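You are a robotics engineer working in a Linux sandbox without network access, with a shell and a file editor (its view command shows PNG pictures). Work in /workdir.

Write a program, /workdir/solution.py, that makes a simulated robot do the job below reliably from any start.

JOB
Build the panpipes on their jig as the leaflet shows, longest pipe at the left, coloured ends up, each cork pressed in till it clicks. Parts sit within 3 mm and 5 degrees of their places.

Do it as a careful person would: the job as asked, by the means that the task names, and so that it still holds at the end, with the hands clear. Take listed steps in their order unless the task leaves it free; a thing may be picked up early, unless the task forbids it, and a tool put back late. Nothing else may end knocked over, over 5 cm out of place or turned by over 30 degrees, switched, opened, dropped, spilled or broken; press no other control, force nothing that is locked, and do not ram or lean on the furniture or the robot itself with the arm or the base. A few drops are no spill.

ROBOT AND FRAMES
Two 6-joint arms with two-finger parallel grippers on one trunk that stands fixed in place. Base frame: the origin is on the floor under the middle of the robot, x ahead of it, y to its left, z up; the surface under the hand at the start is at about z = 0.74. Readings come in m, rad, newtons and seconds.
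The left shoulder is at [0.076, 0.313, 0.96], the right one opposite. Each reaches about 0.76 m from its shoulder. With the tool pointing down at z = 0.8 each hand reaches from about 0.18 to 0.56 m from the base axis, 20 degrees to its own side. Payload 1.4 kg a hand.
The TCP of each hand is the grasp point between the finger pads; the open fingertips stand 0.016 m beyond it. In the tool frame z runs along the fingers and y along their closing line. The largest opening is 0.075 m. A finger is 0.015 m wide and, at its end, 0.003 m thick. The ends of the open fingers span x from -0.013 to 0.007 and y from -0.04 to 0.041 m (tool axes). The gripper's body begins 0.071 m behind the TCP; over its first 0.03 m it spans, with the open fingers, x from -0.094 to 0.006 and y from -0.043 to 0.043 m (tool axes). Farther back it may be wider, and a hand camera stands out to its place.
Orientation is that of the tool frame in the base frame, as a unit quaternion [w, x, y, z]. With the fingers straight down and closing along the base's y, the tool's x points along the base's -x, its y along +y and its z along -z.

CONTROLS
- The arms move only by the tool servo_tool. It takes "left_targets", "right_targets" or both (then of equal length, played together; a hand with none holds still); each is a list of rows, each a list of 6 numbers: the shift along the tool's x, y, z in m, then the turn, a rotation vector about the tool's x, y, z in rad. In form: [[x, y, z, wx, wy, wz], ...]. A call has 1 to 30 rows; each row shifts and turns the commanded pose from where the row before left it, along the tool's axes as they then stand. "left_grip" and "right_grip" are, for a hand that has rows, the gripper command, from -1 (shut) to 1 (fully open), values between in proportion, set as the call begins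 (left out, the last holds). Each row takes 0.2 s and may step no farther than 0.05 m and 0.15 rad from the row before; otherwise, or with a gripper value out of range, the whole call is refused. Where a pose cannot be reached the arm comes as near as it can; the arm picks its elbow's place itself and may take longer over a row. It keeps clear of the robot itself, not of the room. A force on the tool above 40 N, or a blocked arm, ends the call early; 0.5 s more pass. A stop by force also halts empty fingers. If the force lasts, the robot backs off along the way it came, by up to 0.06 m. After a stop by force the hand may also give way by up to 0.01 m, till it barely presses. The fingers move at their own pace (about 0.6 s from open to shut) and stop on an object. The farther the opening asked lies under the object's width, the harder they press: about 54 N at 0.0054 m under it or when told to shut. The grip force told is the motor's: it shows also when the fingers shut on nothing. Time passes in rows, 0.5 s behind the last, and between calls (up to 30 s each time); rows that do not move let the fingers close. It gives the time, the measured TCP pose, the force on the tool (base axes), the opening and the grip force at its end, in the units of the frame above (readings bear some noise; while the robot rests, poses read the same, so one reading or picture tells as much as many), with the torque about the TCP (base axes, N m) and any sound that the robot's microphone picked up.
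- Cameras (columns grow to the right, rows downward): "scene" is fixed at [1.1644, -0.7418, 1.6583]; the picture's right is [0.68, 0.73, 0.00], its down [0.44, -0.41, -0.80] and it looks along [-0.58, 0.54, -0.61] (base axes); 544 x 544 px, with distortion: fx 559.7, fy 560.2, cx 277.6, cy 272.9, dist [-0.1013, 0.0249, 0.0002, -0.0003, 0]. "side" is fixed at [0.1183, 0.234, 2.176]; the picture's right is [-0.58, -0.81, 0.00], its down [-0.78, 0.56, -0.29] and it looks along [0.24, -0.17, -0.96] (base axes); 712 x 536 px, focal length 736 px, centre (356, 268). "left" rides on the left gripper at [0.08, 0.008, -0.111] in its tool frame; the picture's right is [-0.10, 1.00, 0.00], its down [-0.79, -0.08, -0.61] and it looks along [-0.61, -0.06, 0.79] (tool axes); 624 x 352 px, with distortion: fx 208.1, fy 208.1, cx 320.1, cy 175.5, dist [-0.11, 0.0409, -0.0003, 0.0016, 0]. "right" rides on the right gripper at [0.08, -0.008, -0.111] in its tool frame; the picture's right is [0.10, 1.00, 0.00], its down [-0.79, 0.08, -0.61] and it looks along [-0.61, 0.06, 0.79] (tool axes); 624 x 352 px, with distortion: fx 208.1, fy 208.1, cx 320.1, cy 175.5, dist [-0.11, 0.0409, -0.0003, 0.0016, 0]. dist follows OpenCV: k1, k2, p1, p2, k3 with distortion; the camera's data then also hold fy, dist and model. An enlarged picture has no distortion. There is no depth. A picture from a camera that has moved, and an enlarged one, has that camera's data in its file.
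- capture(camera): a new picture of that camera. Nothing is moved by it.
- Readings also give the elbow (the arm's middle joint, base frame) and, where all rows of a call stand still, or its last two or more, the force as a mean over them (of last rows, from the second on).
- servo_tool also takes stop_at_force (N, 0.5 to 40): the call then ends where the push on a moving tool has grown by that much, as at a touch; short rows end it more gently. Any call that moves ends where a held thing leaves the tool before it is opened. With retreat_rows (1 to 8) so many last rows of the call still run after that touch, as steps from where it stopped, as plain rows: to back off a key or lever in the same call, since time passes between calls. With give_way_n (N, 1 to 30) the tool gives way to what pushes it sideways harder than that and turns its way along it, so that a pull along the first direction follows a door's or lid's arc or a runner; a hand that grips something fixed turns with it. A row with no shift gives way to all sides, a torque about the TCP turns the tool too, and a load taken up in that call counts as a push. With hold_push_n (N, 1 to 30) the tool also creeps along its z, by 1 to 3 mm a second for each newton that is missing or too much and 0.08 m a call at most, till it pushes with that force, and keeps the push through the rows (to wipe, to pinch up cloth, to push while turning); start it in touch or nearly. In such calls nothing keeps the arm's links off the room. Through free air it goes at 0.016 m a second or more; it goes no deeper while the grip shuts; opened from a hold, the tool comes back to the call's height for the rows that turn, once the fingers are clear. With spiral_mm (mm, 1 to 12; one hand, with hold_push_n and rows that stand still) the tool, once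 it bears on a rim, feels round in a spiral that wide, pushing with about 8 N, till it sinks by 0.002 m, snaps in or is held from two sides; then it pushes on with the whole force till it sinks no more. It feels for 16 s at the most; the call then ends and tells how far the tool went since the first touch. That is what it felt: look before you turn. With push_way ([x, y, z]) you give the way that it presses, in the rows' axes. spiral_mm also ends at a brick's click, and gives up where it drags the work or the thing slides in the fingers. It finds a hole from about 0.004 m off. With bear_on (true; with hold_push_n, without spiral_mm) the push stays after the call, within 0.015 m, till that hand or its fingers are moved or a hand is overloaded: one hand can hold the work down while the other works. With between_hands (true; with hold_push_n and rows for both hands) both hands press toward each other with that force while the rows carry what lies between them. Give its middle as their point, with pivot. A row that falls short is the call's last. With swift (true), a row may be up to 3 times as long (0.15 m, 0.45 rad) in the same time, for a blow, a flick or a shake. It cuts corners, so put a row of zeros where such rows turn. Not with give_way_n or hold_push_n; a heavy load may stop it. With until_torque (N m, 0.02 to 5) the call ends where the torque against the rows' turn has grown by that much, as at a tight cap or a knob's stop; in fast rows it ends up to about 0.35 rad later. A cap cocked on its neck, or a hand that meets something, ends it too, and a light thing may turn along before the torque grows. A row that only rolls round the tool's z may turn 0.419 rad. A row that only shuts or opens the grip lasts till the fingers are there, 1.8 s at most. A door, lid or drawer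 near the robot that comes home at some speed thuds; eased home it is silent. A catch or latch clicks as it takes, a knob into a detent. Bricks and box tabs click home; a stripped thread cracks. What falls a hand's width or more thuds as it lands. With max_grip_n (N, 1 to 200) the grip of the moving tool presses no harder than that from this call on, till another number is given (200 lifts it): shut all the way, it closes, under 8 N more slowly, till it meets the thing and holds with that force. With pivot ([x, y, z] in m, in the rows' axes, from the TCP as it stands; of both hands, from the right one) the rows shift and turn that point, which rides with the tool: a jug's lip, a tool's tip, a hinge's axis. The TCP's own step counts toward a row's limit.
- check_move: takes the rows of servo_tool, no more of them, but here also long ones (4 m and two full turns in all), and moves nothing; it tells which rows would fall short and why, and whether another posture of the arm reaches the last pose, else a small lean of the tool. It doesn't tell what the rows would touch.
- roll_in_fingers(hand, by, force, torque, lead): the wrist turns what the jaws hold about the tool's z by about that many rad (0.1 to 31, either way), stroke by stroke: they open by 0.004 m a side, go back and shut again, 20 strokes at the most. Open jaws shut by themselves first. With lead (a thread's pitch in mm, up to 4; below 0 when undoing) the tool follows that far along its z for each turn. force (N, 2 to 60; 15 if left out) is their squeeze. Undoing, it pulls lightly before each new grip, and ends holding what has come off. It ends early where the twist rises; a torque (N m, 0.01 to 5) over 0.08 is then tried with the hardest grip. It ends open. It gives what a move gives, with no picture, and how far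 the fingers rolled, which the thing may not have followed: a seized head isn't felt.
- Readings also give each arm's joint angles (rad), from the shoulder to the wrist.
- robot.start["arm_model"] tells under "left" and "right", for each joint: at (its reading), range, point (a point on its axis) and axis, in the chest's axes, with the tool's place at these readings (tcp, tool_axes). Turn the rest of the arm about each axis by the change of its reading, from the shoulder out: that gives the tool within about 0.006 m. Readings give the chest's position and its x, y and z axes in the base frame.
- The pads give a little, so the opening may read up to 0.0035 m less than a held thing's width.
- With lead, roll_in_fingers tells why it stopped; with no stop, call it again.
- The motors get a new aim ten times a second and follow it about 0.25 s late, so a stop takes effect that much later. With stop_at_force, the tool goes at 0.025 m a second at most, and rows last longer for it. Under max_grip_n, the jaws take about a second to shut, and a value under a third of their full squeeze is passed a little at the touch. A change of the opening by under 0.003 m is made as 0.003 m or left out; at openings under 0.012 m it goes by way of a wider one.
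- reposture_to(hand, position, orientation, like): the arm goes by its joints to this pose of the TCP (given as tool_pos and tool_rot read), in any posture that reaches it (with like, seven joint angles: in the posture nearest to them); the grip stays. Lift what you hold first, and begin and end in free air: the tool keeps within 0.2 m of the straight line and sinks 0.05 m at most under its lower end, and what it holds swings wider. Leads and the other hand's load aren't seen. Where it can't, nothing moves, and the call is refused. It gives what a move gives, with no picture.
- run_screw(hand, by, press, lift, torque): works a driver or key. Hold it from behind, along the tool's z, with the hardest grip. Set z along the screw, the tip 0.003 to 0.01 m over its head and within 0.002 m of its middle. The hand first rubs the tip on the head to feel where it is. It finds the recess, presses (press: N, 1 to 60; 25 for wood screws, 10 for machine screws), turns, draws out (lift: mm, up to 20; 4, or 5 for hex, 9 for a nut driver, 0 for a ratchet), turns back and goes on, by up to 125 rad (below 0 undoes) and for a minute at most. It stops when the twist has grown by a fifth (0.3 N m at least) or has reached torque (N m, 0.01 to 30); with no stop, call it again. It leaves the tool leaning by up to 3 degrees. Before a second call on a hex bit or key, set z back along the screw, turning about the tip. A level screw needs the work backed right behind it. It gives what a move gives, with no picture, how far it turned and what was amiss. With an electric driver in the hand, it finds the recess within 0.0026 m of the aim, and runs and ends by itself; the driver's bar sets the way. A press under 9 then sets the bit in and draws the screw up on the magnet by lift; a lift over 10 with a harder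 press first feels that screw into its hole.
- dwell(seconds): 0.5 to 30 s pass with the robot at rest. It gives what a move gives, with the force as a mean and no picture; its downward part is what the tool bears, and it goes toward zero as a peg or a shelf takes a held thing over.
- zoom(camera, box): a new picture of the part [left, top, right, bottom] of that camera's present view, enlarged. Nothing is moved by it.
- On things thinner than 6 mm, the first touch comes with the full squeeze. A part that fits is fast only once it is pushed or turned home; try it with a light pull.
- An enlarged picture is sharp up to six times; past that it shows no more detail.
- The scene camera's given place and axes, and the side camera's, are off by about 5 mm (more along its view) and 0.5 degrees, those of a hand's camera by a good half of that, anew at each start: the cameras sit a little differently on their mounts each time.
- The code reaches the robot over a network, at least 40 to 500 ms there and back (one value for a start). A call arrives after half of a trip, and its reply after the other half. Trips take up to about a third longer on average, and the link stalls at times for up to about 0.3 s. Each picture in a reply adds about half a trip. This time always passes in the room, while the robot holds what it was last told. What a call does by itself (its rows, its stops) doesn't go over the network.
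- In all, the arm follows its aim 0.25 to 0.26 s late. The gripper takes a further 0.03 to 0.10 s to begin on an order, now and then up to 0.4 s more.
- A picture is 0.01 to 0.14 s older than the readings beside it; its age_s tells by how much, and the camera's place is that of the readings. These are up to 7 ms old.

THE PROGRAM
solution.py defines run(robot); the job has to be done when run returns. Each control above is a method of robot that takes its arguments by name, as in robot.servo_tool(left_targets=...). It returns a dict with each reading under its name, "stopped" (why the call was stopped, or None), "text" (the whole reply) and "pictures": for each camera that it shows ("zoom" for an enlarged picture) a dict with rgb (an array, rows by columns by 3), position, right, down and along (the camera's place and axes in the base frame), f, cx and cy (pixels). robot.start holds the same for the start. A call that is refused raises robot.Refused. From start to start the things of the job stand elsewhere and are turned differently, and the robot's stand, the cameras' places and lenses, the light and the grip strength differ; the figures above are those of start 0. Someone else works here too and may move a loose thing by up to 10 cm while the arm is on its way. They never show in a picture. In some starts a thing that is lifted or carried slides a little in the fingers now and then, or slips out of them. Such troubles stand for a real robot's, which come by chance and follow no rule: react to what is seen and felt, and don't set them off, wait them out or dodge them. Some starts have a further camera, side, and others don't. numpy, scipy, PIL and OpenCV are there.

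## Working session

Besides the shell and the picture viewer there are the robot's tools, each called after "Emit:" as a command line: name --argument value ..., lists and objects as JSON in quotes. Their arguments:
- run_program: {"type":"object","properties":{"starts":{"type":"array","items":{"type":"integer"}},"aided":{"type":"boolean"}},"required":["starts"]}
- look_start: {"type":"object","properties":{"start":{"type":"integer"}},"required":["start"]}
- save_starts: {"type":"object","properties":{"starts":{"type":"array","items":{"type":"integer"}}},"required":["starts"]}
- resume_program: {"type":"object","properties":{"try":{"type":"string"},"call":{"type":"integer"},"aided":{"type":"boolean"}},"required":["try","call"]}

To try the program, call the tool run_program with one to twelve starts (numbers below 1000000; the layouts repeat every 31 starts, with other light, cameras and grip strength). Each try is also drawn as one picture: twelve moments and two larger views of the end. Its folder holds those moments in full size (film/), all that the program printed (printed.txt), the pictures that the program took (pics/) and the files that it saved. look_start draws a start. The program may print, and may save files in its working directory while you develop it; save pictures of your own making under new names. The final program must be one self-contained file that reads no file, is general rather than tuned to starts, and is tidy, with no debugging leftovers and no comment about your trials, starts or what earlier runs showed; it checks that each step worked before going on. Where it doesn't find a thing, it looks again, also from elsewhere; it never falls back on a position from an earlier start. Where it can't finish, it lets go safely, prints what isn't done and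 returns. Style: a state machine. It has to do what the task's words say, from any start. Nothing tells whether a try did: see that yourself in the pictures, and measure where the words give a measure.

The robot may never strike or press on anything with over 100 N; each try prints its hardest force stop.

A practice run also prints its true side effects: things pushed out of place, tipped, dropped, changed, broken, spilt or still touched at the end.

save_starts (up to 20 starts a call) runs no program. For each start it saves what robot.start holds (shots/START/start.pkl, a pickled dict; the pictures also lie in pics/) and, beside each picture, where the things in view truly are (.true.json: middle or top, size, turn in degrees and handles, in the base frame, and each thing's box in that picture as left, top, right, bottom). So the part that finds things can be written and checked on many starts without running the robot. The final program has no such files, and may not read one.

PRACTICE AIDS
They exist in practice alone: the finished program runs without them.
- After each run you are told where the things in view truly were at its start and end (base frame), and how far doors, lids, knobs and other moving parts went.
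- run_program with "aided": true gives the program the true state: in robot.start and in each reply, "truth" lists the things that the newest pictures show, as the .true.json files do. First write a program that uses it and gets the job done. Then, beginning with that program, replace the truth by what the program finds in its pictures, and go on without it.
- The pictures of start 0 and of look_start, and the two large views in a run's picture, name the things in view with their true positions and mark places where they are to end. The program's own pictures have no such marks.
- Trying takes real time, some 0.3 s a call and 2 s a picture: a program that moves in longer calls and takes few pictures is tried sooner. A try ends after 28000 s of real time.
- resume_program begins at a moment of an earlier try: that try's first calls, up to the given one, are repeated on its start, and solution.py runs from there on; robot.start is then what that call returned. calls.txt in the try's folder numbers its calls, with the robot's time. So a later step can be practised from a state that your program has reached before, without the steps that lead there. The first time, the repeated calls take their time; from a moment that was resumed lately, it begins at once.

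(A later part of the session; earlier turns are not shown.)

View /workdir/v/a.png

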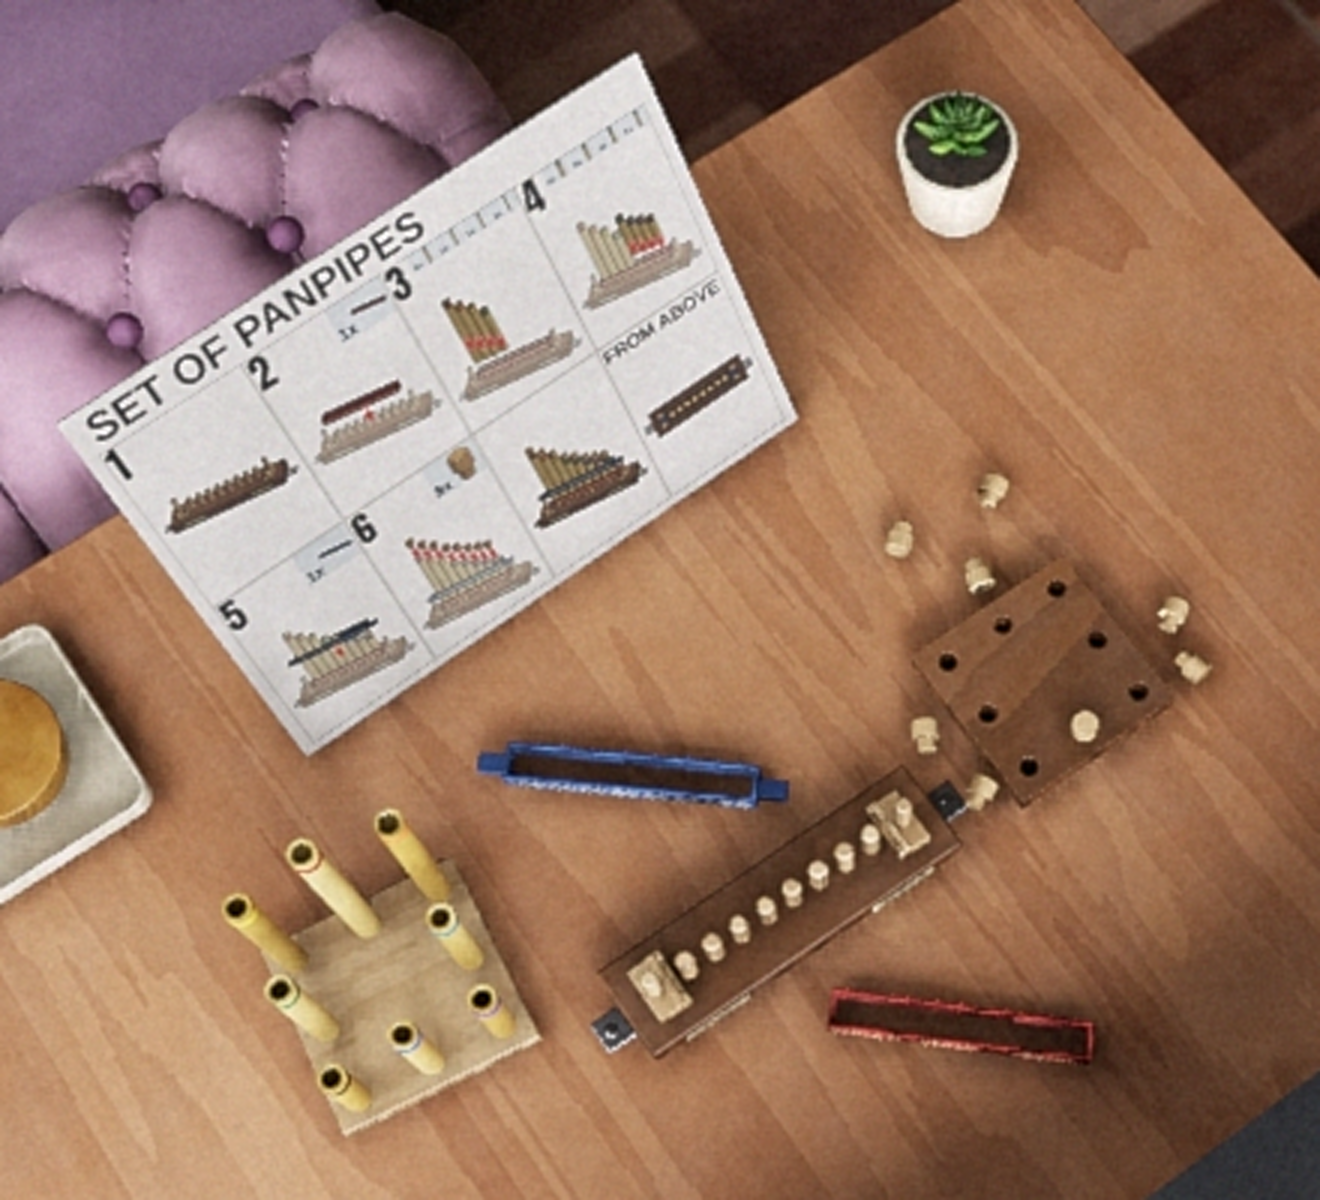

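```bash
cd /workdir; sed -n 120,530p v/truth.txt | awk '/START/{print} !/cane/&&!/START/{print} /0.172\]/{print}' | sed 's/\[0.018, 0.018, 0.022\]//; s/{}//' | cut -c1-100
cat > solution.py <<'EOF'
import numpy as np, pickle
def run(robot):
    out={}
    def z(name,cam,box):
        r=robot.zoom(camera=cam,box=box)
        out[name]=r['pictures']
        print(name,{k:{a:(b if a!='rgb' else b.shape) for a,b in p.items()} for k,p in r['pictures'].items()})
        print(r['text'])
    z('l1','side',[80,90,220,250])
    z('l2','side',[190,20,330,180])
    z('l3','side',[140,60,260,180])
    z('jig','side',[250,245,390,365])
    z('corks','side',[345,145,475,275])
    z('pipes','side',[125,255,250,385])
    z('b1','side',[210,220,330,300])
    z('b2','side',[325,300,435,380])
    z('sjig','scene',[270,255,380,345])
    z('spipes','scene',[375,215,470,310])
    z('scorks','scene',[205,310,330,410])
    z('sb','scene',[325,290,430,345])
    z('sb2','scene',[235,255,320,305])
EOF
```

```text
START 7 ['side', 'scene', 'right', 'left']
    cane pipe [0.508, 0.274, 0.838] [0.018, 0.018, 0.172] -98.0 0 [0.752, 0.924] 
    plain band [0.669, -0.01, 0.748] [0.174, 0.027, 0.016] -56.0 0 [0.74, 0.756] 
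    strap band [0.682, 0.206, 0.748] [0.214, 0.027, 0.016] 118.0 0 [0.74, 0.756] 
    tuning cork [0.438, -0.202, 0.749]  160.0 90 [0.74, 0.758] 
    tuning cork [0.446, -0.146, 0.749]  -139.0 90 [0.74, 0.758] 
    tuning cork [0.493, -0.257, 0.76]  -90.0 0 [0.749, 0.771] 
    tuning cork [0.54, -0.257, 0.76]  -90.0 0 [0.749, 0.771] 
    tuning cork [0.559, -0.06, 0.749]  116.0 90 [0.74, 0.758] 
    tuning cork [0.639, -0.187, 0.749]  -92.0 90 [0.74, 0.758] 
START 8 ['side', 'scene', 'right', 'left']
    cane pipe [0.494, 0.45, 0.838] [0.018, 0.018, 0.172] -77.0 0 [0.752, 0.924] 
    plain band [0.675, 0.405, 0.748] [0.174, 0.027, 0.016] -100.0 0 [0.74, 0.756] 
    strap band [0.597, 0.186, 0.748] [0.214, 0.027, 0.016] 95.0 0 [0.74, 0.756] 
    tuning cork [0.354, -0.041, 0.749]  114.0 90 [0.74, 0.758] 
    tuning cork [0.359, -0.097, 0.749]  -91.0 90 [0.74, 0.758] 
    tuning cork [0.36, -0.157, 0.749]  -4.0 90 [0.74, 0.758] 
    tuning cork [0.502, 0.011, 0.76]  -71.0 0 [0.749, 0.771] 
    tuning cork [0.512, -0.179, 0.749]  -162.0 90 [0.74, 0.758] 
    tuning cork [0.533, 0.053, 0.749]  134.0 90 [0.738, 0.759] 
START 9 ['side', 'scene', 'right', 'left']
    cane pipe [0.521, 0.442, 0.838] [0.018, 0.018, 0.172] -91.0 0 [0.752, 0.924] 
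    plain band [0.352, 0.215, 0.748] [0.174, 0.027, 0.016] 42.0 0 [0.74, 0.756] 
    strap band [0.597, 0.253, 0.748] [0.214, 0.027, 0.016] -94.0 0 [0.74, 0.756] 
    tuning cork [0.403, -0.112, 0.749]  -150.0 90 [0.74, 0.758] 
    tuning cork [0.461, -0.03, 0.749]  55.0 90 [0.74, 0.758] 
    tuning cork [0.464, 0.019, 0.749]  -164.0 90 [0.74, 0.758] 
    tuning cork [0.512, -0.14, 0.749]  -90.0 90 [0.74, 0.758] 
    tuning cork [0.515, 0.046, 0.755]  0.0 111 [0.742, 0.768] 
    tuning cork [0.574, 0.069, 0.749]  -83.0 90 [0.74, 0.758] 
START 10 ['side', 'scene', 'right', 'left']
    cane pipe [0.459, 0.28, 0.838] [0.018, 0.018, 0.172] -91.0 0 [0.752, 0.924] 
    plain band [0.526, 0.05, 0.748] [0.174, 0.027, 0.016] 90.0 0 [0.74, 0.756] 
    strap band [0.6, 0.095, 0.748] [0.214, 0.027, 0.016] -100.0 0 [0.74, 0.756] 
    tuning cork [0.409, -0.18, 0.749]  -166.0 90 [0.74, 0.758] 
    tuning cork [0.433, -0.307, 0.749]  180.0 90 [0.74, 0.758] 
    tuning cork [0.443, -0.21, 0.76]  -90.0 0 [0.749, 0.771] 
    tuning cork [0.488, -0.129, 0.749]  -143.0 90 [0.74, 0.758] 
    tuning cork [0.493, -0.34, 0.749]  -100.0 90 [0.74, 0.758] 
    tuning cork [0.537, -0.163, 0.76]  -90.0 0 [0.749, 0.771] 
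START 11 ['side', 'scene', 'right', 'left']
    cane pipe [0.496, 0.419, 0.838] [0.018, 0.018, 0.172] -69.0 0 [0.752, 0.924] 
    plain band [0.322, 0.171, 0.748] [0.174, 0.027, 0.016] 53.0 0 [0.74, 0.756] 
    strap band [0.597, 0.156, 0.748] [0.214, 0.027, 0.016] -110.0 0 [0.74, 0.756] 
    tuning cork [0.37, -0.083, 0.749]  152.0 90 [0.74, 0.758] 
    tuning cork [0.399, -0.178, 0.749]  -66.0 90 [0.74, 0.758] 
    tuning cork [0.402, 0.002, 0.749]  99.0 90 [0.74, 0.758] 
    tuning cork [0.49, -0.157, 0.76]  -90.0 0 [0.749, 0.771] 
    tuning cork [0.514, -0.032, 0.749]  -140.0 90 [0.74, 0.758] 
    tuning cork [0.567, 0.001, 0.749]  -164.0 90 [0.74, 0.758] 
START 12 ['side', 'scene', 'right', 'left']
    cane pipe [0.596, 0.329, 0.838] [0.018, 0.018, 0.172] -77.0 0 [0.752, 0.924] 
    plain band [0.555, 0.062, 0.748] [0.174, 0.027, 0.016] -89.0 0 [0.74, 0.756] 
    strap band [0.611, 0.076, 0.748] [0.214, 0.027, 0.016] 87.0 0 [0.74, 0.756] 
    tuning cork [0.367, -0.164, 0.749]  -15.0 90 [0.74, 0.758] 
    tuning cork [0.404, -0.124, 0.749]  -142.0 90 [0.74, 0.758] 
    tuning cork [0.437, -0.262, 0.749]  -120.0 90 [0.74, 0.758] 
    tuning cork [0.49, -0.207, 0.76]  -90.0 0 [0.749, 0.771] 
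    tuning cork [0.496, -0.079, 0.749]  -135.0 90 [0.74, 0.758] 
    tuning cork [0.562, -0.068, 0.749]  51.0 90 [0.74, 0.758] 
START 13 ['side', 'scene', 'right', 'left']
    cane pipe [0.469, 0.306, 0.838] [0.018, 0.018, 0.172] -117.0 0 [0.752, 0.924] 
    plain band [0.324, 0.049, 0.748] [0.174, 0.027, 0.016] 111.0 0 [0.74, 0.756] 
    strap band [0.654, 0.081, 0.748] [0.214, 0.027, 0.016] -115.0 0 [0.74, 0.756] 
    tuning cork [0.419, -0.014, 0.749]  -178.0 90 [0.738, 0.76] 
    tuning cork [0.473, -0.187, 0.749]  17.0 90 [0.74, 0.758] 
    tuning cork [0.493, -0.11, 0.76]  -90.0 0 [0.749, 0.771] 
    tuning cork [0.517, -0.209, 0.749]  94.0 90 [0.74, 0.758] 
    tuning cork [0.568, -0.009, 0.749]  24.0 90 [0.74, 0.758] 
    tuning cork [0.645, -0.077, 0.749]  -24.0 90 [0.74, 0.758] 
START 14 ['side', 'scene', 'right', 'left']
    cane pipe [0.421, 0.299, 0.838] [0.018, 0.018, 0.172] -65.0 0 [0.752, 0.924] 
    plain band [0.569, 0.102, 0.748] [0.174, 0.027, 0.016] -89.0 0 [0.74, 0.756] 
    strap band [0.635, 0.152, 0.748] [0.214, 0.027, 0.016] -87.0 0 [0.74, 0.756] 
    tuning cork [0.372, -0.128, 0.76]  -79.0 0 [0.749, 0.771] 
    tuning cork [0.38, -0.174, 0.76]  -79.0 0 [0.749, 0.771] 
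    tuning cork [0.418, -0.119, 0.76]  -79.0 0 [0.749, 0.771] 
    tuning cork [0.443, -0.281, 0.749]  53.0 90 [0.74, 0.758] 
    tuning cork [0.5, -0.299, 0.749]  -41.0 90 [0.74, 0.758] 
    tuning cork [0.597, -0.109, 0.749]  -37.0 90 [0.74, 0.758] 
START 15 ['side', 'scene', 'right', 'left']
    cane pipe [0.615, 0.232, 0.838] [0.018, 0.018, 0.172] -104.0 0 [0.752, 0.924] 
    plain band [0.549, -0.021, 0.748] [0.174, 0.027, 0.016] -83.0 0 [0.74, 0.756] 
    strap band [0.64, -0.22, 0.748] [0.214, 0.027, 0.016] 92.0 0 [0.74, 0.756] 
    tuning cork [0.379, -0.343, 0.749]  -11.0 90 [0.74, 0.758] 
    tuning cork [0.386, -0.281, 0.749]  -68.0 90 [0.74, 0.758] 
    tuning cork [0.403, -0.159, 0.749]  -157.0 90 [0.74, 0.758] 
    tuning cork [0.488, -0.181, 0.749]  -159.0 90 [0.74, 0.758] 
    tuning cork [0.506, -0.355, 0.749]  68.0 90 [0.74, 0.758] 
    tuning cork [0.571, -0.193, 0.749]  -112.0 90 [0.74, 0.758] 
START 16 ['side', 'scene', 'right', 'left']
    cane pipe [0.44, 0.27, 0.838] [0.018, 0.018, 0.172] -87.0 0 [0.752, 0.924] 
    plain band [0.333, 0.018, 0.748] [0.174, 0.027, 0.016] 47.0 0 [0.74, 0.756] 
    strap band [0.6, 0.022, 0.748] [0.214, 0.027, 0.016] -72.0 0 [0.74, 0.756] 
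    tuning cork [0.359, -0.206, 0.749]  113.0 90 [0.74, 0.758] 
    tuning cork [0.395, -0.263, 0.749]  94.0 90 [0.74, 0.758] 
    tuning cork [0.481, -0.185, 0.76]  -78.0 0 [0.749, 0.771] 
    tuning cork [0.491, -0.325, 0.749]  1.0 90 [0.74, 0.758] 
    tuning cork [0.527, -0.175, 0.76]  -78.0 0 [0.749, 0.771] 
    tuning cork [0.573, -0.165, 0.76]  -78.0 0 [0.749, 0.771] 
START 17 ['side', 'scene', 'right', 'left']
    cane pipe [0.576, 0.335, 0.838] [0.018, 0.018, 0.172] -105.0 0 [0.752, 0.924] 
    plain band [0.37, 0.125, 0.748] [0.174, 0.027, 0.016] 86.0 0 [0.74, 0.756] 
    strap band [0.633, 0.126, 0.748] [0.214, 0.027, 0.016] -93.0 0 [0.74, 0.756] 
    tuning cork [0.429, -0.158, 0.749]  142.0 90 [0.74, 0.758] 
    tuning cork [0.448, -0.1, 0.749]  39.0 90 [0.74, 0.758] 
    tuning cork [0.476, -0.282, 0.749]  -20.0 90 [0.74, 0.758] 
    tuning cork [0.528, -0.111, 0.76]  -85.0 0 [0.749, 0.771] 
    tuning cork [0.546, -0.277, 0.749]  -29.0 90 [0.74, 0.758] 
    tuning cork [0.569, -0.076, 0.749]  174.0 90 [0.74, 0.758] 
START 18 ['side', 'scene', 'right', 'left']
    cane pipe [0.534, 0.294, 0.838] [0.018, 0.018, 0.172] -120.0 0 [0.752, 0.924] 
    plain band [0.677, 0.045, 0.748] [0.174, 0.027, 0.016] 75.0 0 [0.74, 0.756] 
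    strap band [0.575, -0.008, 0.748] [0.214, 0.027, 0.016] -76.0 0 [0.74, 0.756] 
    tuning cork [0.428, -0.312, 0.749]  171.0 90 [0.74, 0.758] 
    tuning cork [0.434, -0.215, 0.76]  -90.0 0 [0.749, 0.771] 
    tuning cork [0.481, -0.262, 0.76]  -90.0 0 [0.749, 0.771] 
    tuning cork [0.481, -0.168, 0.76]  -90.0 0 [0.749, 0.771] 
    tuning cork [0.482, -0.107, 0.749]  12.0 90 [0.736, 0.761] 
    tuning cork [0.598, -0.155, 0.749]  -174.0 90 [0.74, 0.758] 
START 19 ['side', 'scene', 'right', 'left']
    cane pipe [0.472, 0.356, 0.838] [0.018, 0.018, 0.172] -89.0 0 [0.752, 0.924] 
    plain band [0.569, 0.024, 0.748] [0.174, 0.027, 0.016] -95.0 0 [0.74, 0.756] 
    strap band [0.651, -0.016, 0.748] [0.214, 0.027, 0.016] -108.0 0 [0.74, 0.756] 
    tuning cork [0.382, -0.199, 0.749]  -25.0 90 [0.74, 0.758] 
    tuning cork [0.388, -0.026, 0.749]  10.0 90 [0.74, 0.758] 
    tuning cork [0.457, -0.218, 0.76]  -73.0 0 [0.749, 0.771] 
    tuning cork [0.51, -0.062, 0.749]  -156.0 90 [0.74, 0.758] 
    tuning cork [0.515, -0.249, 0.76]  -73.0 0 [0.749, 0.771] 
    tuning cork [0.533, -0.146, 0.76]  -73.0 0 [0.749, 0.771] 
START 20 ['side', 'scene', 'right', 'left']
    cane pipe [0.599, 0.316, 0.838] [0.018, 0.018, 0.172] -86.0 0 [0.752, 0.924] 
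    plain band [0.255, 0.194, 0.748] [0.174, 0.027, 0.016] -108.0 0 [0.74, 0.756] 
    strap band [0.322, -0.047, 0.748] [0.214, 0.027, 0.016] -107.0 0 [0.74, 0.756] 
    tuning cork [0.391, -0.232, 0.749]  -63.0 90 [0.74, 0.758] 
    tuning cork [0.414, -0.068, 0.749]  161.0 90 [0.738, 0.759] 
    tuning cork [0.443, -0.21, 0.76]  -90.0 0 [0.749, 0.771] 
    tuning cork [0.478, -0.109, 0.749]  11.0 68 [0.733, 0.765] 
    tuning cork [0.481, -0.289, 0.749]  103.0 90 [0.74, 0.758] 
    tuning cork [0.529, -0.083, 0.749]  125.0 90 [0.74, 0.758] 
START 21 ['side', 'scene', 'right', 'left']
    cane pipe [0.571, 0.323, 0.838] [0.018, 0.018, 0.172] -95.0 0 [0.752, 0.924] 
    plain band [0.602, 0.05, 0.748] [0.174, 0.027, 0.016] -180.0 0 [0.74, 0.756] 
    strap band [0.4, 0.137, 0.748] [0.214, 0.027, 0.016] -94.0 0 [0.74, 0.756] 
    tuning cork [0.383, -0.239, 0.749]  141.0 90 [0.74, 0.758] 
    tuning cork [0.393, -0.138, 0.749]  33.0 90 [0.74, 0.758] 
    tuning cork [0.401, -0.184, 0.749]  79.0 90 [0.74, 0.758] 
    tuning cork [0.467, -0.28, 0.749]  102.0 90 [0.74, 0.758] 
    tuning cork [0.471, -0.085, 0.749]  -117.0 90 [0.736, 0.761] 
    tuning cork [0.567, -0.109, 0.749]  77.0 90 [0.74, 0.758] 
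START 22 ['side', 'scene', 'right', 'left']
    cane pipe [0.465, 0.294, 0.838] [0.018, 0.018, 0.172] -95.0 0 [0.752, 0.924] 
    plain band [0.623, -0.001, 0.748] [0.174, 0.027, 0.016] 73.0 0 [0.74, 0.756] 
    strap band [0.393, -0.022, 0.748] [0.214, 0.027, 0.016] -115.0 0 [0.74, 0.756] 
    tuning cork [0.397, -0.268, 0.749]  118.0 90 [0.74, 0.758] 
    tuning cork [0.446, -0.174, 0.749]  173.0 90 [0.74, 0.758] 
    tuning cork [0.493, -0.21, 0.76]  -90.0 0 [0.749, 0.771] 
    tuning cork [0.528, -0.126, 0.749]  114.0 90 [0.74, 0.758] 
    tuning cork [0.54, -0.257, 0.76]  -90.0 0 [0.749, 0.771] 
    tuning cork [0.627, -0.179, 0.749]  175.0 90 [0.74, 0.758] 
START 23 ['side', 'scene', 'right', 'left']
    cane pipe [0.565, 0.284, 0.838] [0.018, 0.018, 0.172] -87.0 0 [0.752, 0.924] 
    plain band [0.702, 0.351, 0.748] [0.174, 0.027, 0.016] 64.0 0 [0.74, 0.756] 
    strap band [0.59, 0.04, 0.748] [0.214, 0.027, 0.016] -92.0 0 [0.74, 0.756] 
    tuning cork [0.422, -0.189, 0.749]  9.0 90 [0.74, 0.758] 
    tuning cork [0.429, -0.23, 0.749]  170.0 90 [0.74, 0.758] 
    tuning cork [0.449, -0.128, 0.749]  -21.0 90 [0.74, 0.758] 
    tuning cork [0.54, -0.163, 0.76]  -90.0 0 [0.749, 0.771] 
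    tuning cork [0.559, -0.291, 0.749]  32.0 90 [0.74, 0.758] 
    tuning cork [0.619, -0.115, 0.749]  -160.0 90 [0.74, 0.758] 
START 24 ['side', 'scene', 'right', 'left']
    cane pipe [0.548, 0.327, 0.838] [0.018, 0.018, 0.172] -82.0 0 [0.752, 0.924] 
    plain band [0.545, 0.064, 0.748] [0.174, 0.027, 0.016] -90.0 0 [0.74, 0.756] 
    strap band [0.617, 0.048, 0.748] [0.214, 0.027, 0.016] 81.0 0 [0.74, 0.756] 
    tuning cork [0.378, -0.121, 0.749]  45.0 90 [0.74, 0.758] 
    tuning cork [0.384, -0.168, 0.749]  -49.0 90 [0.74, 0.758] 
    tuning cork [0.432, -0.281, 0.749]  -115.0 90 [0.74, 0.758] 
    tuning cork [0.47, -0.304, 0.749]  -122.0 90 [0.74, 0.758] 
    tuning cork [0.484, -0.136, 0.76]  -88.0 0 [0.749, 0.771] 
    tuning cork [0.52, -0.106, 0.749]  91.0 90 [0.738, 0.759] 
START 25 ['side', 'scene', 'right', 'left']
    cane pipe [0.554, 0.26, 0.838] [0.018, 0.018, 0.172] -80.0 0 [0.752, 0.924] 
    plain band [0.545, -0.038, 0.748] [0.174, 0.027, 0.016] -88.0 0 [0.74, 0.756] 
    strap band [0.645, -0.031, 0.748] [0.214, 0.027, 0.016] 101.0 0 [0.74, 0.756] 
    tuning cork [0.386, -0.282, 0.749]  -89.0 90 [0.74, 0.758] 
    tuning cork [0.406, -0.19, 0.749]  91.0 90 [0.74, 0.758] 
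    tuning cork [0.422, -0.333, 0.749]  -79.0 90 [0.738, 0.759] 
    tuning cork [0.482, -0.161, 0.749]  87.0 90 [0.738, 0.76] 
    tuning cork [0.49, -0.307, 0.76]  -90.0 0 [0.749, 0.771] 
    tuning cork [0.584, -0.244, 0.749]  -89.0 90 [0.74, 0.758] 
START 26 ['side', 'scene', 'right', 'left']
    cane pipe [0.408, 0.415, 0.838] [0.018, 0.018, 0.172] -83.0 0 [0.752, 0.924] 
    plain band [0.36, 0.169, 0.748] [0.174, 0.027, 0.016] -100.0 0 [0.74, 0.756] 
    strap band [0.55, 0.141, 0.748] [0.214, 0.027, 0.016] 92.0 0 [0.74, 0.756] 
    tuning cork [0.378, -0.009, 0.749]  -103.0 90 [0.74, 0.758] 
    tuning cork [0.387, -0.102, 0.749]  42.0 90 [0.74, 0.758] 
    tuning cork [0.443, -0.157, 0.76]  -90.0 0 [0.749, 0.771] 
    tuning cork [0.49, -0.063, 0.76]  -90.0 0 [0.749, 0.771] 
    tuning cork [0.506, -0.19, 0.749]  -58.0 90 [0.736, 0.761] 
    tuning cork [0.589, -0.012, 0.749]  98.0 90 [0.74, 0.758] 
START 27 ['side', 'scene', 'right', 'left']
    cane pipe [0.543, 0.33, 0.838] [0.018, 0.018, 0.172] -91.0 0 [0.752, 0.924] 
    plain band [0.319, 0.11, 0.748] [0.174, 0.027, 0.016] 60.0 0 [0.74, 0.756] 
    strap band [0.611, 0.102, 0.748] [0.214, 0.027, 0.016] -103.0 0 [0.74, 0.756] 
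    tuning cork [0.385, -0.176, 0.749]  28.0 90 [0.74, 0.758] 
    tuning cork [0.443, -0.246, 0.749]  4.0 90 [0.74, 0.758] 
    tuning cork [0.446, -0.082, 0.749]  -17.0 90 [0.74, 0.758] 
    tuning cork [0.482, -0.269, 0.749]  -115.0 90 [0.74, 0.758] 
    tuning cork [0.51, -0.075, 0.749]  61.0 90 [0.74, 0.758] 
    tuning cork [0.559, -0.076, 0.749]  -175.0 90 [0.74, 0.758] 
START 28 ['side', 'scene', 'right', 'left']
    cane pipe [0.502, 0.33, 0.838] [0.018, 0.018, 0.172] -56.0 0 [0.752, 0.924] 
    plain band [0.37, 0.01, 0.748] [0.174, 0.027, 0.016] -104.0 0 [0.74, 0.756] 
    strap band [0.678, 0.152, 0.748] [0.214, 0.027, 0.016] -117.0 0 [0.74, 0.756] 
    tuning cork [0.459, -0.26, 0.749]  -178.0 90 [0.74, 0.758] 
    tuning cork [0.463, -0.084, 0.749]  -102.0 90 [0.74, 0.758] 
    tuning cork [0.493, -0.21, 0.76]  -90.0 0 [0.749, 0.771] 
    tuning cork [0.54, -0.257, 0.76]  -90.0 0 [0.749, 0.771] 
    tuning cork [0.577, -0.131, 0.749]  50.0 90 [0.74, 0.758] 
    tuning cork [0.636, -0.111, 0.749]  25.0 90 [0.74, 0.758] 
START 29 ['side', 'scene', 'right', 'left']
    cane pipe [0.629, 0.266, 0.838] [0.018, 0.018, 0.172] -74.0 0 [0.752, 0.924] 
    plain band [0.529, -0.029, 0.748] [0.174, 0.027, 0.016] -93.0 0 [0.74, 0.756] 
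    strap band [0.62, 0.008, 0.748] [0.214, 0.027, 0.016] -101.0 0 [0.74, 0.756] 
    tuning cork [0.404, -0.249, 0.749]  -153.0 90 [0.74, 0.758] 
    tuning cork [0.443, -0.307, 0.76]  -90.0 0 [0.749, 0.771] 
    tuning cork [0.443, -0.155, 0.75]  145.0 58 [0.734, 0.766] 
    tuning cork [0.476, -0.347, 0.749]  21.0 90 [0.74, 0.758] 
    tuning cork [0.49, -0.213, 0.76]  -90.0 0 [0.749, 0.771] 
    tuning cork [0.575, -0.193, 0.749]  161.0 90 [0.74, 0.758] 
START 30 ['side', 'scene', 'right', 'left']
    cane pipe [0.567, 0.347, 0.838] [0.018, 0.018, 0.172] -104.0 0 [0.752, 0.924] 
    plain band [0.25, 0.292, 0.748] [0.174, 0.027, 0.016] -98.0 0 [0.74, 0.756] 
    strap band [0.566, 0.141, 0.748] [0.214, 0.027, 0.016] 61.0 0 [0.74, 0.756] 
    tuning cork [0.424, -0.2, 0.76]  -99.0 0 [0.749, 0.771] 
    tuning cork [0.431, -0.154, 0.76]  -99.0 0 [0.749, 0.771] 
    tuning cork [0.438, -0.107, 0.76]  -99.0 0 [0.749, 0.771] 
    tuning cork [0.469, -0.289, 0.749]  122.0 90 [0.74, 0.758] 
    tuning cork [0.484, -0.115, 0.76]  -99.0 0 [0.749, 0.771] 
    tuning cork [0.591, -0.119, 0.749]  129.0 90 [0.74, 0.758] 
```

Emit:
run_program --starts '[0]' --aided true

```text
start 0: the program ran to its end; ended at 2 s after 13 calls; force stops 0; side effects: none; picture: runs/003_start0/film.png
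truly, at the start (base frame, m): plain band middle [0.327, 0.029, 0.748], turned 47.0 degrees; strap band middle [0.598, 0.108, 0.748], turned -131.0 degrees; cane pipe middle [0.612, 0.31, 0.838], turned -98.0 degrees; cane pipe middle [0.605, 0.258, 0.829], turned -98.0 degrees; cane pipe middle [0.619, 0.361, 0.821], turned -98.0 degrees; cane pipe middle [0.568, 0.369, 0.81], turned -98.0 degrees; cane pipe middle [0.554, 0.266, 0.804], turned -98.0 degrees; cane pipe middle [0.509, 0.324, 0.797], turned -98.0 degrees; cane pipe middle [0.502, 0.273, 0.792], turned -98.0 degrees; cane pipe middle [0.516, 0.376, 0.788], turned -98.0 degrees; tuning cork middle [0.45, -0.077, 0.749], turned 116.0 degrees; tuning cork middle [0.443, -0.16, 0.76], turned -90.0 degrees; tuning cork middle [0.439, -0.252, 0.749], turned 9.0 degrees; tuning cork middle [0.504, -0.071, 0.749], turned 151.0 degrees; tuning cork middle [0.477, -0.263, 0.749], turned 122.0 degrees; tuning cork middle [0.635, -0.143, 0.749], turned -48.0 degrees
truly, at the end (base frame, m): plain band middle [0.327, 0.029, 0.748], turned 47.0 degrees; strap band middle [0.598, 0.108, 0.748], turned -131.0 degrees; cane pipe middle [0.612, 0.31, 0.838], turned -98.0 degrees; cane pipe middle [0.605, 0.258, 0.829], turned -98.0 degrees; cane pipe middle [0.619, 0.361, 0.821], turned -98.0 degrees; cane pipe middle [0.568, 0.369, 0.81], turned -98.0 degrees; cane pipe middle [0.554, 0.266, 0.804], turned -98.0 degrees; cane pipe middle [0.509, 0.324, 0.797], turned -98.0 degrees; cane pipe middle [0.502, 0.273, 0.792], turned -98.0 degrees; cane pipe middle [0.516, 0.376, 0.788], turned -98.0 degrees; tuning cork middle [0.45, -0.077, 0.749], turned 116.0 degrees; tuning cork middle [0.443, -0.16, 0.76],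 turned -90.0 degrees; tuning cork middle [0.439, -0.252, 0.749], turned 9.0 degrees; tuning cork middle [0.504, -0.071, 0.749], turned 151.0 degrees; tuning cork middle [0.477, -0.263, 0.749], turned 122.0 degrees; tuning cork middle [0.635, -0.143, 0.749], turned -48.0 degrees
 0.234 , 2.176 ]), 'right': array([-0.581 , -0.8139,  0.    ]), 'down': array([-0.7779,  0.5553, -0.2942]), 'along': array([ 0.2395, -0.1709, -0.9557]), 'f': 3035.9, 'cx': 1050.7, 'cy': 53.6, 'age_s': 0.078, 'rgb': (536, 712, 3)}}
4.12 times; it has an f, cx and cy of its own
b1 {'zoom': {'position': array([0.1183, 0.234 , 2.176 ]), 'right': array([-0.581 , -0.8139,  0.    ]), 'down': array([-0.7779,  0.5553, -0.2942]), 'along': array([ 0.2395, -0.1709, -0.9557]), 'f': 4368.9, 'cx': 866.3, 'cy': 315.5, 'age_s': 0.058, 'rgb': (536, 712, 3)}}
5.93 times; it has an f, cx and cy of its own
b2 {'zoom': {'position': array([0.1183, 0.234 , 2.176 ]), 'right': array([-0.581 , -0.8139,  0.    ]), 'down': array([-0.7779,  0.5553, -0.2942]), 'along': array([ 0.2395, -0.1709, -0.9557]), 'f': 4766.0, 'cx': 200.7, 'cy': -198.0, 'age_s': 0.095, 'rgb': (536, 712, 3)}}
6.47 times; it has an f, cx and cy of its own
sjig {'zoom': {'position': array([ 1.1644, -0.7418,  1.6583]), 'right': array([0.6809, 0.7324, 0.    ]), 'down': array([ 0.4443, -0.413 , -0.795 ]), 'along': array([-0.5822,  0.5413, -0.6066]), 'f': 2753.7, 'cx': 37.5, 'cy': 137.9, 'age_s': 0.084, 'rgb': (544, 544, 3)}}
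4.92 times; it has an f, cx and cy of its own
spipes {'zoom': {'position': array([ 1.1644, -0.7418,  1.6583]), 'right': array([0.6809, 0.7324, 0.    ]), 'down': array([ 0.4443, -0.413 , -0.795 ]), 'along': array([-0.5822,  0.5413, -0.6066]), 'f': 3128.0, 'cx': -546.0, 'cy': 330.9, 'age_s': 0.11, 'rgb': (544, 544, 3)}}
5.59 times; it has an f, cx and cy of its own
scorks {'zoom': {'position': array([ 1.1644, -0.7418,  1.6583]), 'right': array([0.6809, 0.7324, 0.    ]), 'down': array([ 0.4443, -0.413 , -0.795 ]), 'along': array([-0.5822,  0.5413, -0.6066]), 'f': 2419.1, 'cx': 315.9, 'cy': -106.5, 'age_s': 0.08, 'rgb': (544, 544, 3)}}
4.32 times; it has an f, cx and cy of its own
sb {'zoom': {'position': array([ 1.1644, -0.7418,  1.6583]), 'right': array([0.6809, 0.7324, 0.    ]), 'down': array([ 0.4443, -0.413 , -0.795 ]), 'along': array([-0.5822,  0.5413, -0.6066]), 'f': 2860.4, 'cx': -242.5, 'cy': 42.5, 'age_s': 0.107, 'rgb': (544, 544, 3)}}
5.11 times; it has an f, cx and cy of its own
sb2 {'zoom': {'position': array([ 1.1644, -0.7418,  1.6583]), 'right': array([0.6809, 0.7324, 0.    ]), 'down': array([ 0.4443, -0.413 , -0.795 ]), 'along': array([-0.5822,  0.5413, -0.6066]), 'f': 3579.8, 'cx': 272.5, 'cy': 226.3, 'age_s': 0.077, 'rgb': (544, 544, 3)}}
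6.40 times; it has an f, cx and cy of its own
```

```bash
cd /workdir; ls -R runs/003_start0; cat runs/003_start0/calls.txt
```

```text
runs/003_start0:
calls.txt
film
film.png
pics
printed.txt
solution.py

runs/003_start0/film:
00_0s.png
01_0s.png
02_0s.png
03_0s.png
04_0s.png
05_0s.png
06_2s.png
07_2s.png
08_2s.png
09_2s.png
10_2s.png
11_2s.png

runs/003_start0/pics:
000_left.json
000_left.png
000_right.json
000_right.png
000_scene.json
000_scene.png
000_side.json
000_side.png
001_zoom.json
001_zoom.png
002_zoom.json
002_zoom.png
003_zoom.json
003_zoom.png
004_zoom.json
004_zoom.png
005_zoom.json
005_zoom.png
006_zoom.json
006_zoom.png
007_zoom.json
007_zoom.png
008_zoom.json
008_zoom.png
009_zoom.json
009_zoom.png
010_zoom.json
010_zoom.png
011_zoom.json
011_zoom.png
012_zoom.json
012_zoom.png
013_zoom.json
013_zoom.png
1 0.1 s zoom
2 0.3 s zoom
3 0.5 s zoom
4 0.6 s zoom
5 0.8 s zoom
6 0.9 s zoom
7 1.1 s zoom
8 1.3 s zoom
9 1.5 s zoom
10 1.6 s zoom
11 1.8 s zoom
12 2.0 s zoom
13 2.1 s zoom
```

Emit:
look_start --start 5

```text
clock: 0.0
left_tool_pos: [0.2422, 0.4871, 0.9809]
left_tool_rot: [-0.001, -0.001, 1.0, 0.004]
left_ft_force: [0.4, 0.3, -0.4]
left_ft_torque: [-0.01, 0.02, 0.01]
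left_finger_gap: 0.075
left_finger_force: 0.1
left_joint angles: [-0.686, 0.079, 0.0, 1.742, 1.318, 1.58, -0.684]
left_elbow: [0.092, 0.3259, 1.223]
right_tool_pos: [0.2759, -0.437, 0.9787]
right_tool_rot: [-0.001, 0.002, 1.0, -0.004]
right_ft_force: [-0.3, -0.9, 0.0]
right_ft_torque: [-0.02, 0.01, 0.01]
right_finger_gap: 0.075
right_finger_force: 0.1
right_joint angles: [-0.48, 0.08, 0.0, 1.747, 1.311, 1.58, -0.476]
right_elbow: [0.096, -0.3192, 1.223]
chest position: [-0.0, -0.0002, 0.96]
chest axes: [[1.0, -0.0004, 0.0], [0.0004, 1.0, 0.0], [0.0, 0.0, 1.0]]
pictures: runs/004_start5/pics/000_scene.png, runs/004_start5/pics/000_right.png, runs/004_start5/pics/000_left.png, runs/004_start5/pics/000_side.png
```

```bash
cd /workdir; cat > mont.py <<'EOF'
import sys,cv2,numpy as np
def mont(files,cols,out,scale=1.0,label=True):
    ims=[cv2.imread(f) if isinstance(f,str) else f for f in files]
    ims=[cv2.resize(i,None,fx=scale,fy=scale,interpolation=cv2.INTER_AREA if scale<1 else cv2.INTER_CUBIC) for i in ims]
    h=max(i.shape[0] for i in ims); w=max(i.shape[1] for i in ims)
    rows=(len(ims)+cols-1)//cols
    M=np.zeros((rows*h,cols*w,3),np.uint8)
    for k,i in enumerate(ims):
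        if label and isinstance(files[k],str):
            i=i.copy(); cv2.putText(i,files[k].split('/')[-1][:-4],(3,14),0,0.5,(0,255,0),1)
        M[k//cols*h:k//cols*h+i.shape[0],k%cols*w:k%cols*w+i.shape[1]]=i
    cv2.imwrite(out,M)
if __name__=='__main__':
    mont(sys.argv[4:],int(sys.argv[2]),sys.argv[1],float(sys.argv[3]))
EOF
P=runs/003_start0/pics; python3 mont.py v/a.png 2 1 $P/00[1-4]_zoom.png;python3 mont.py v/b.png 2 1 $P/00[5-8]_zoom.png; python3 mont.py v/c.png 3 1 $P/009_zoom.png $P/01?_zoom.png
```

```text
(no output)
```

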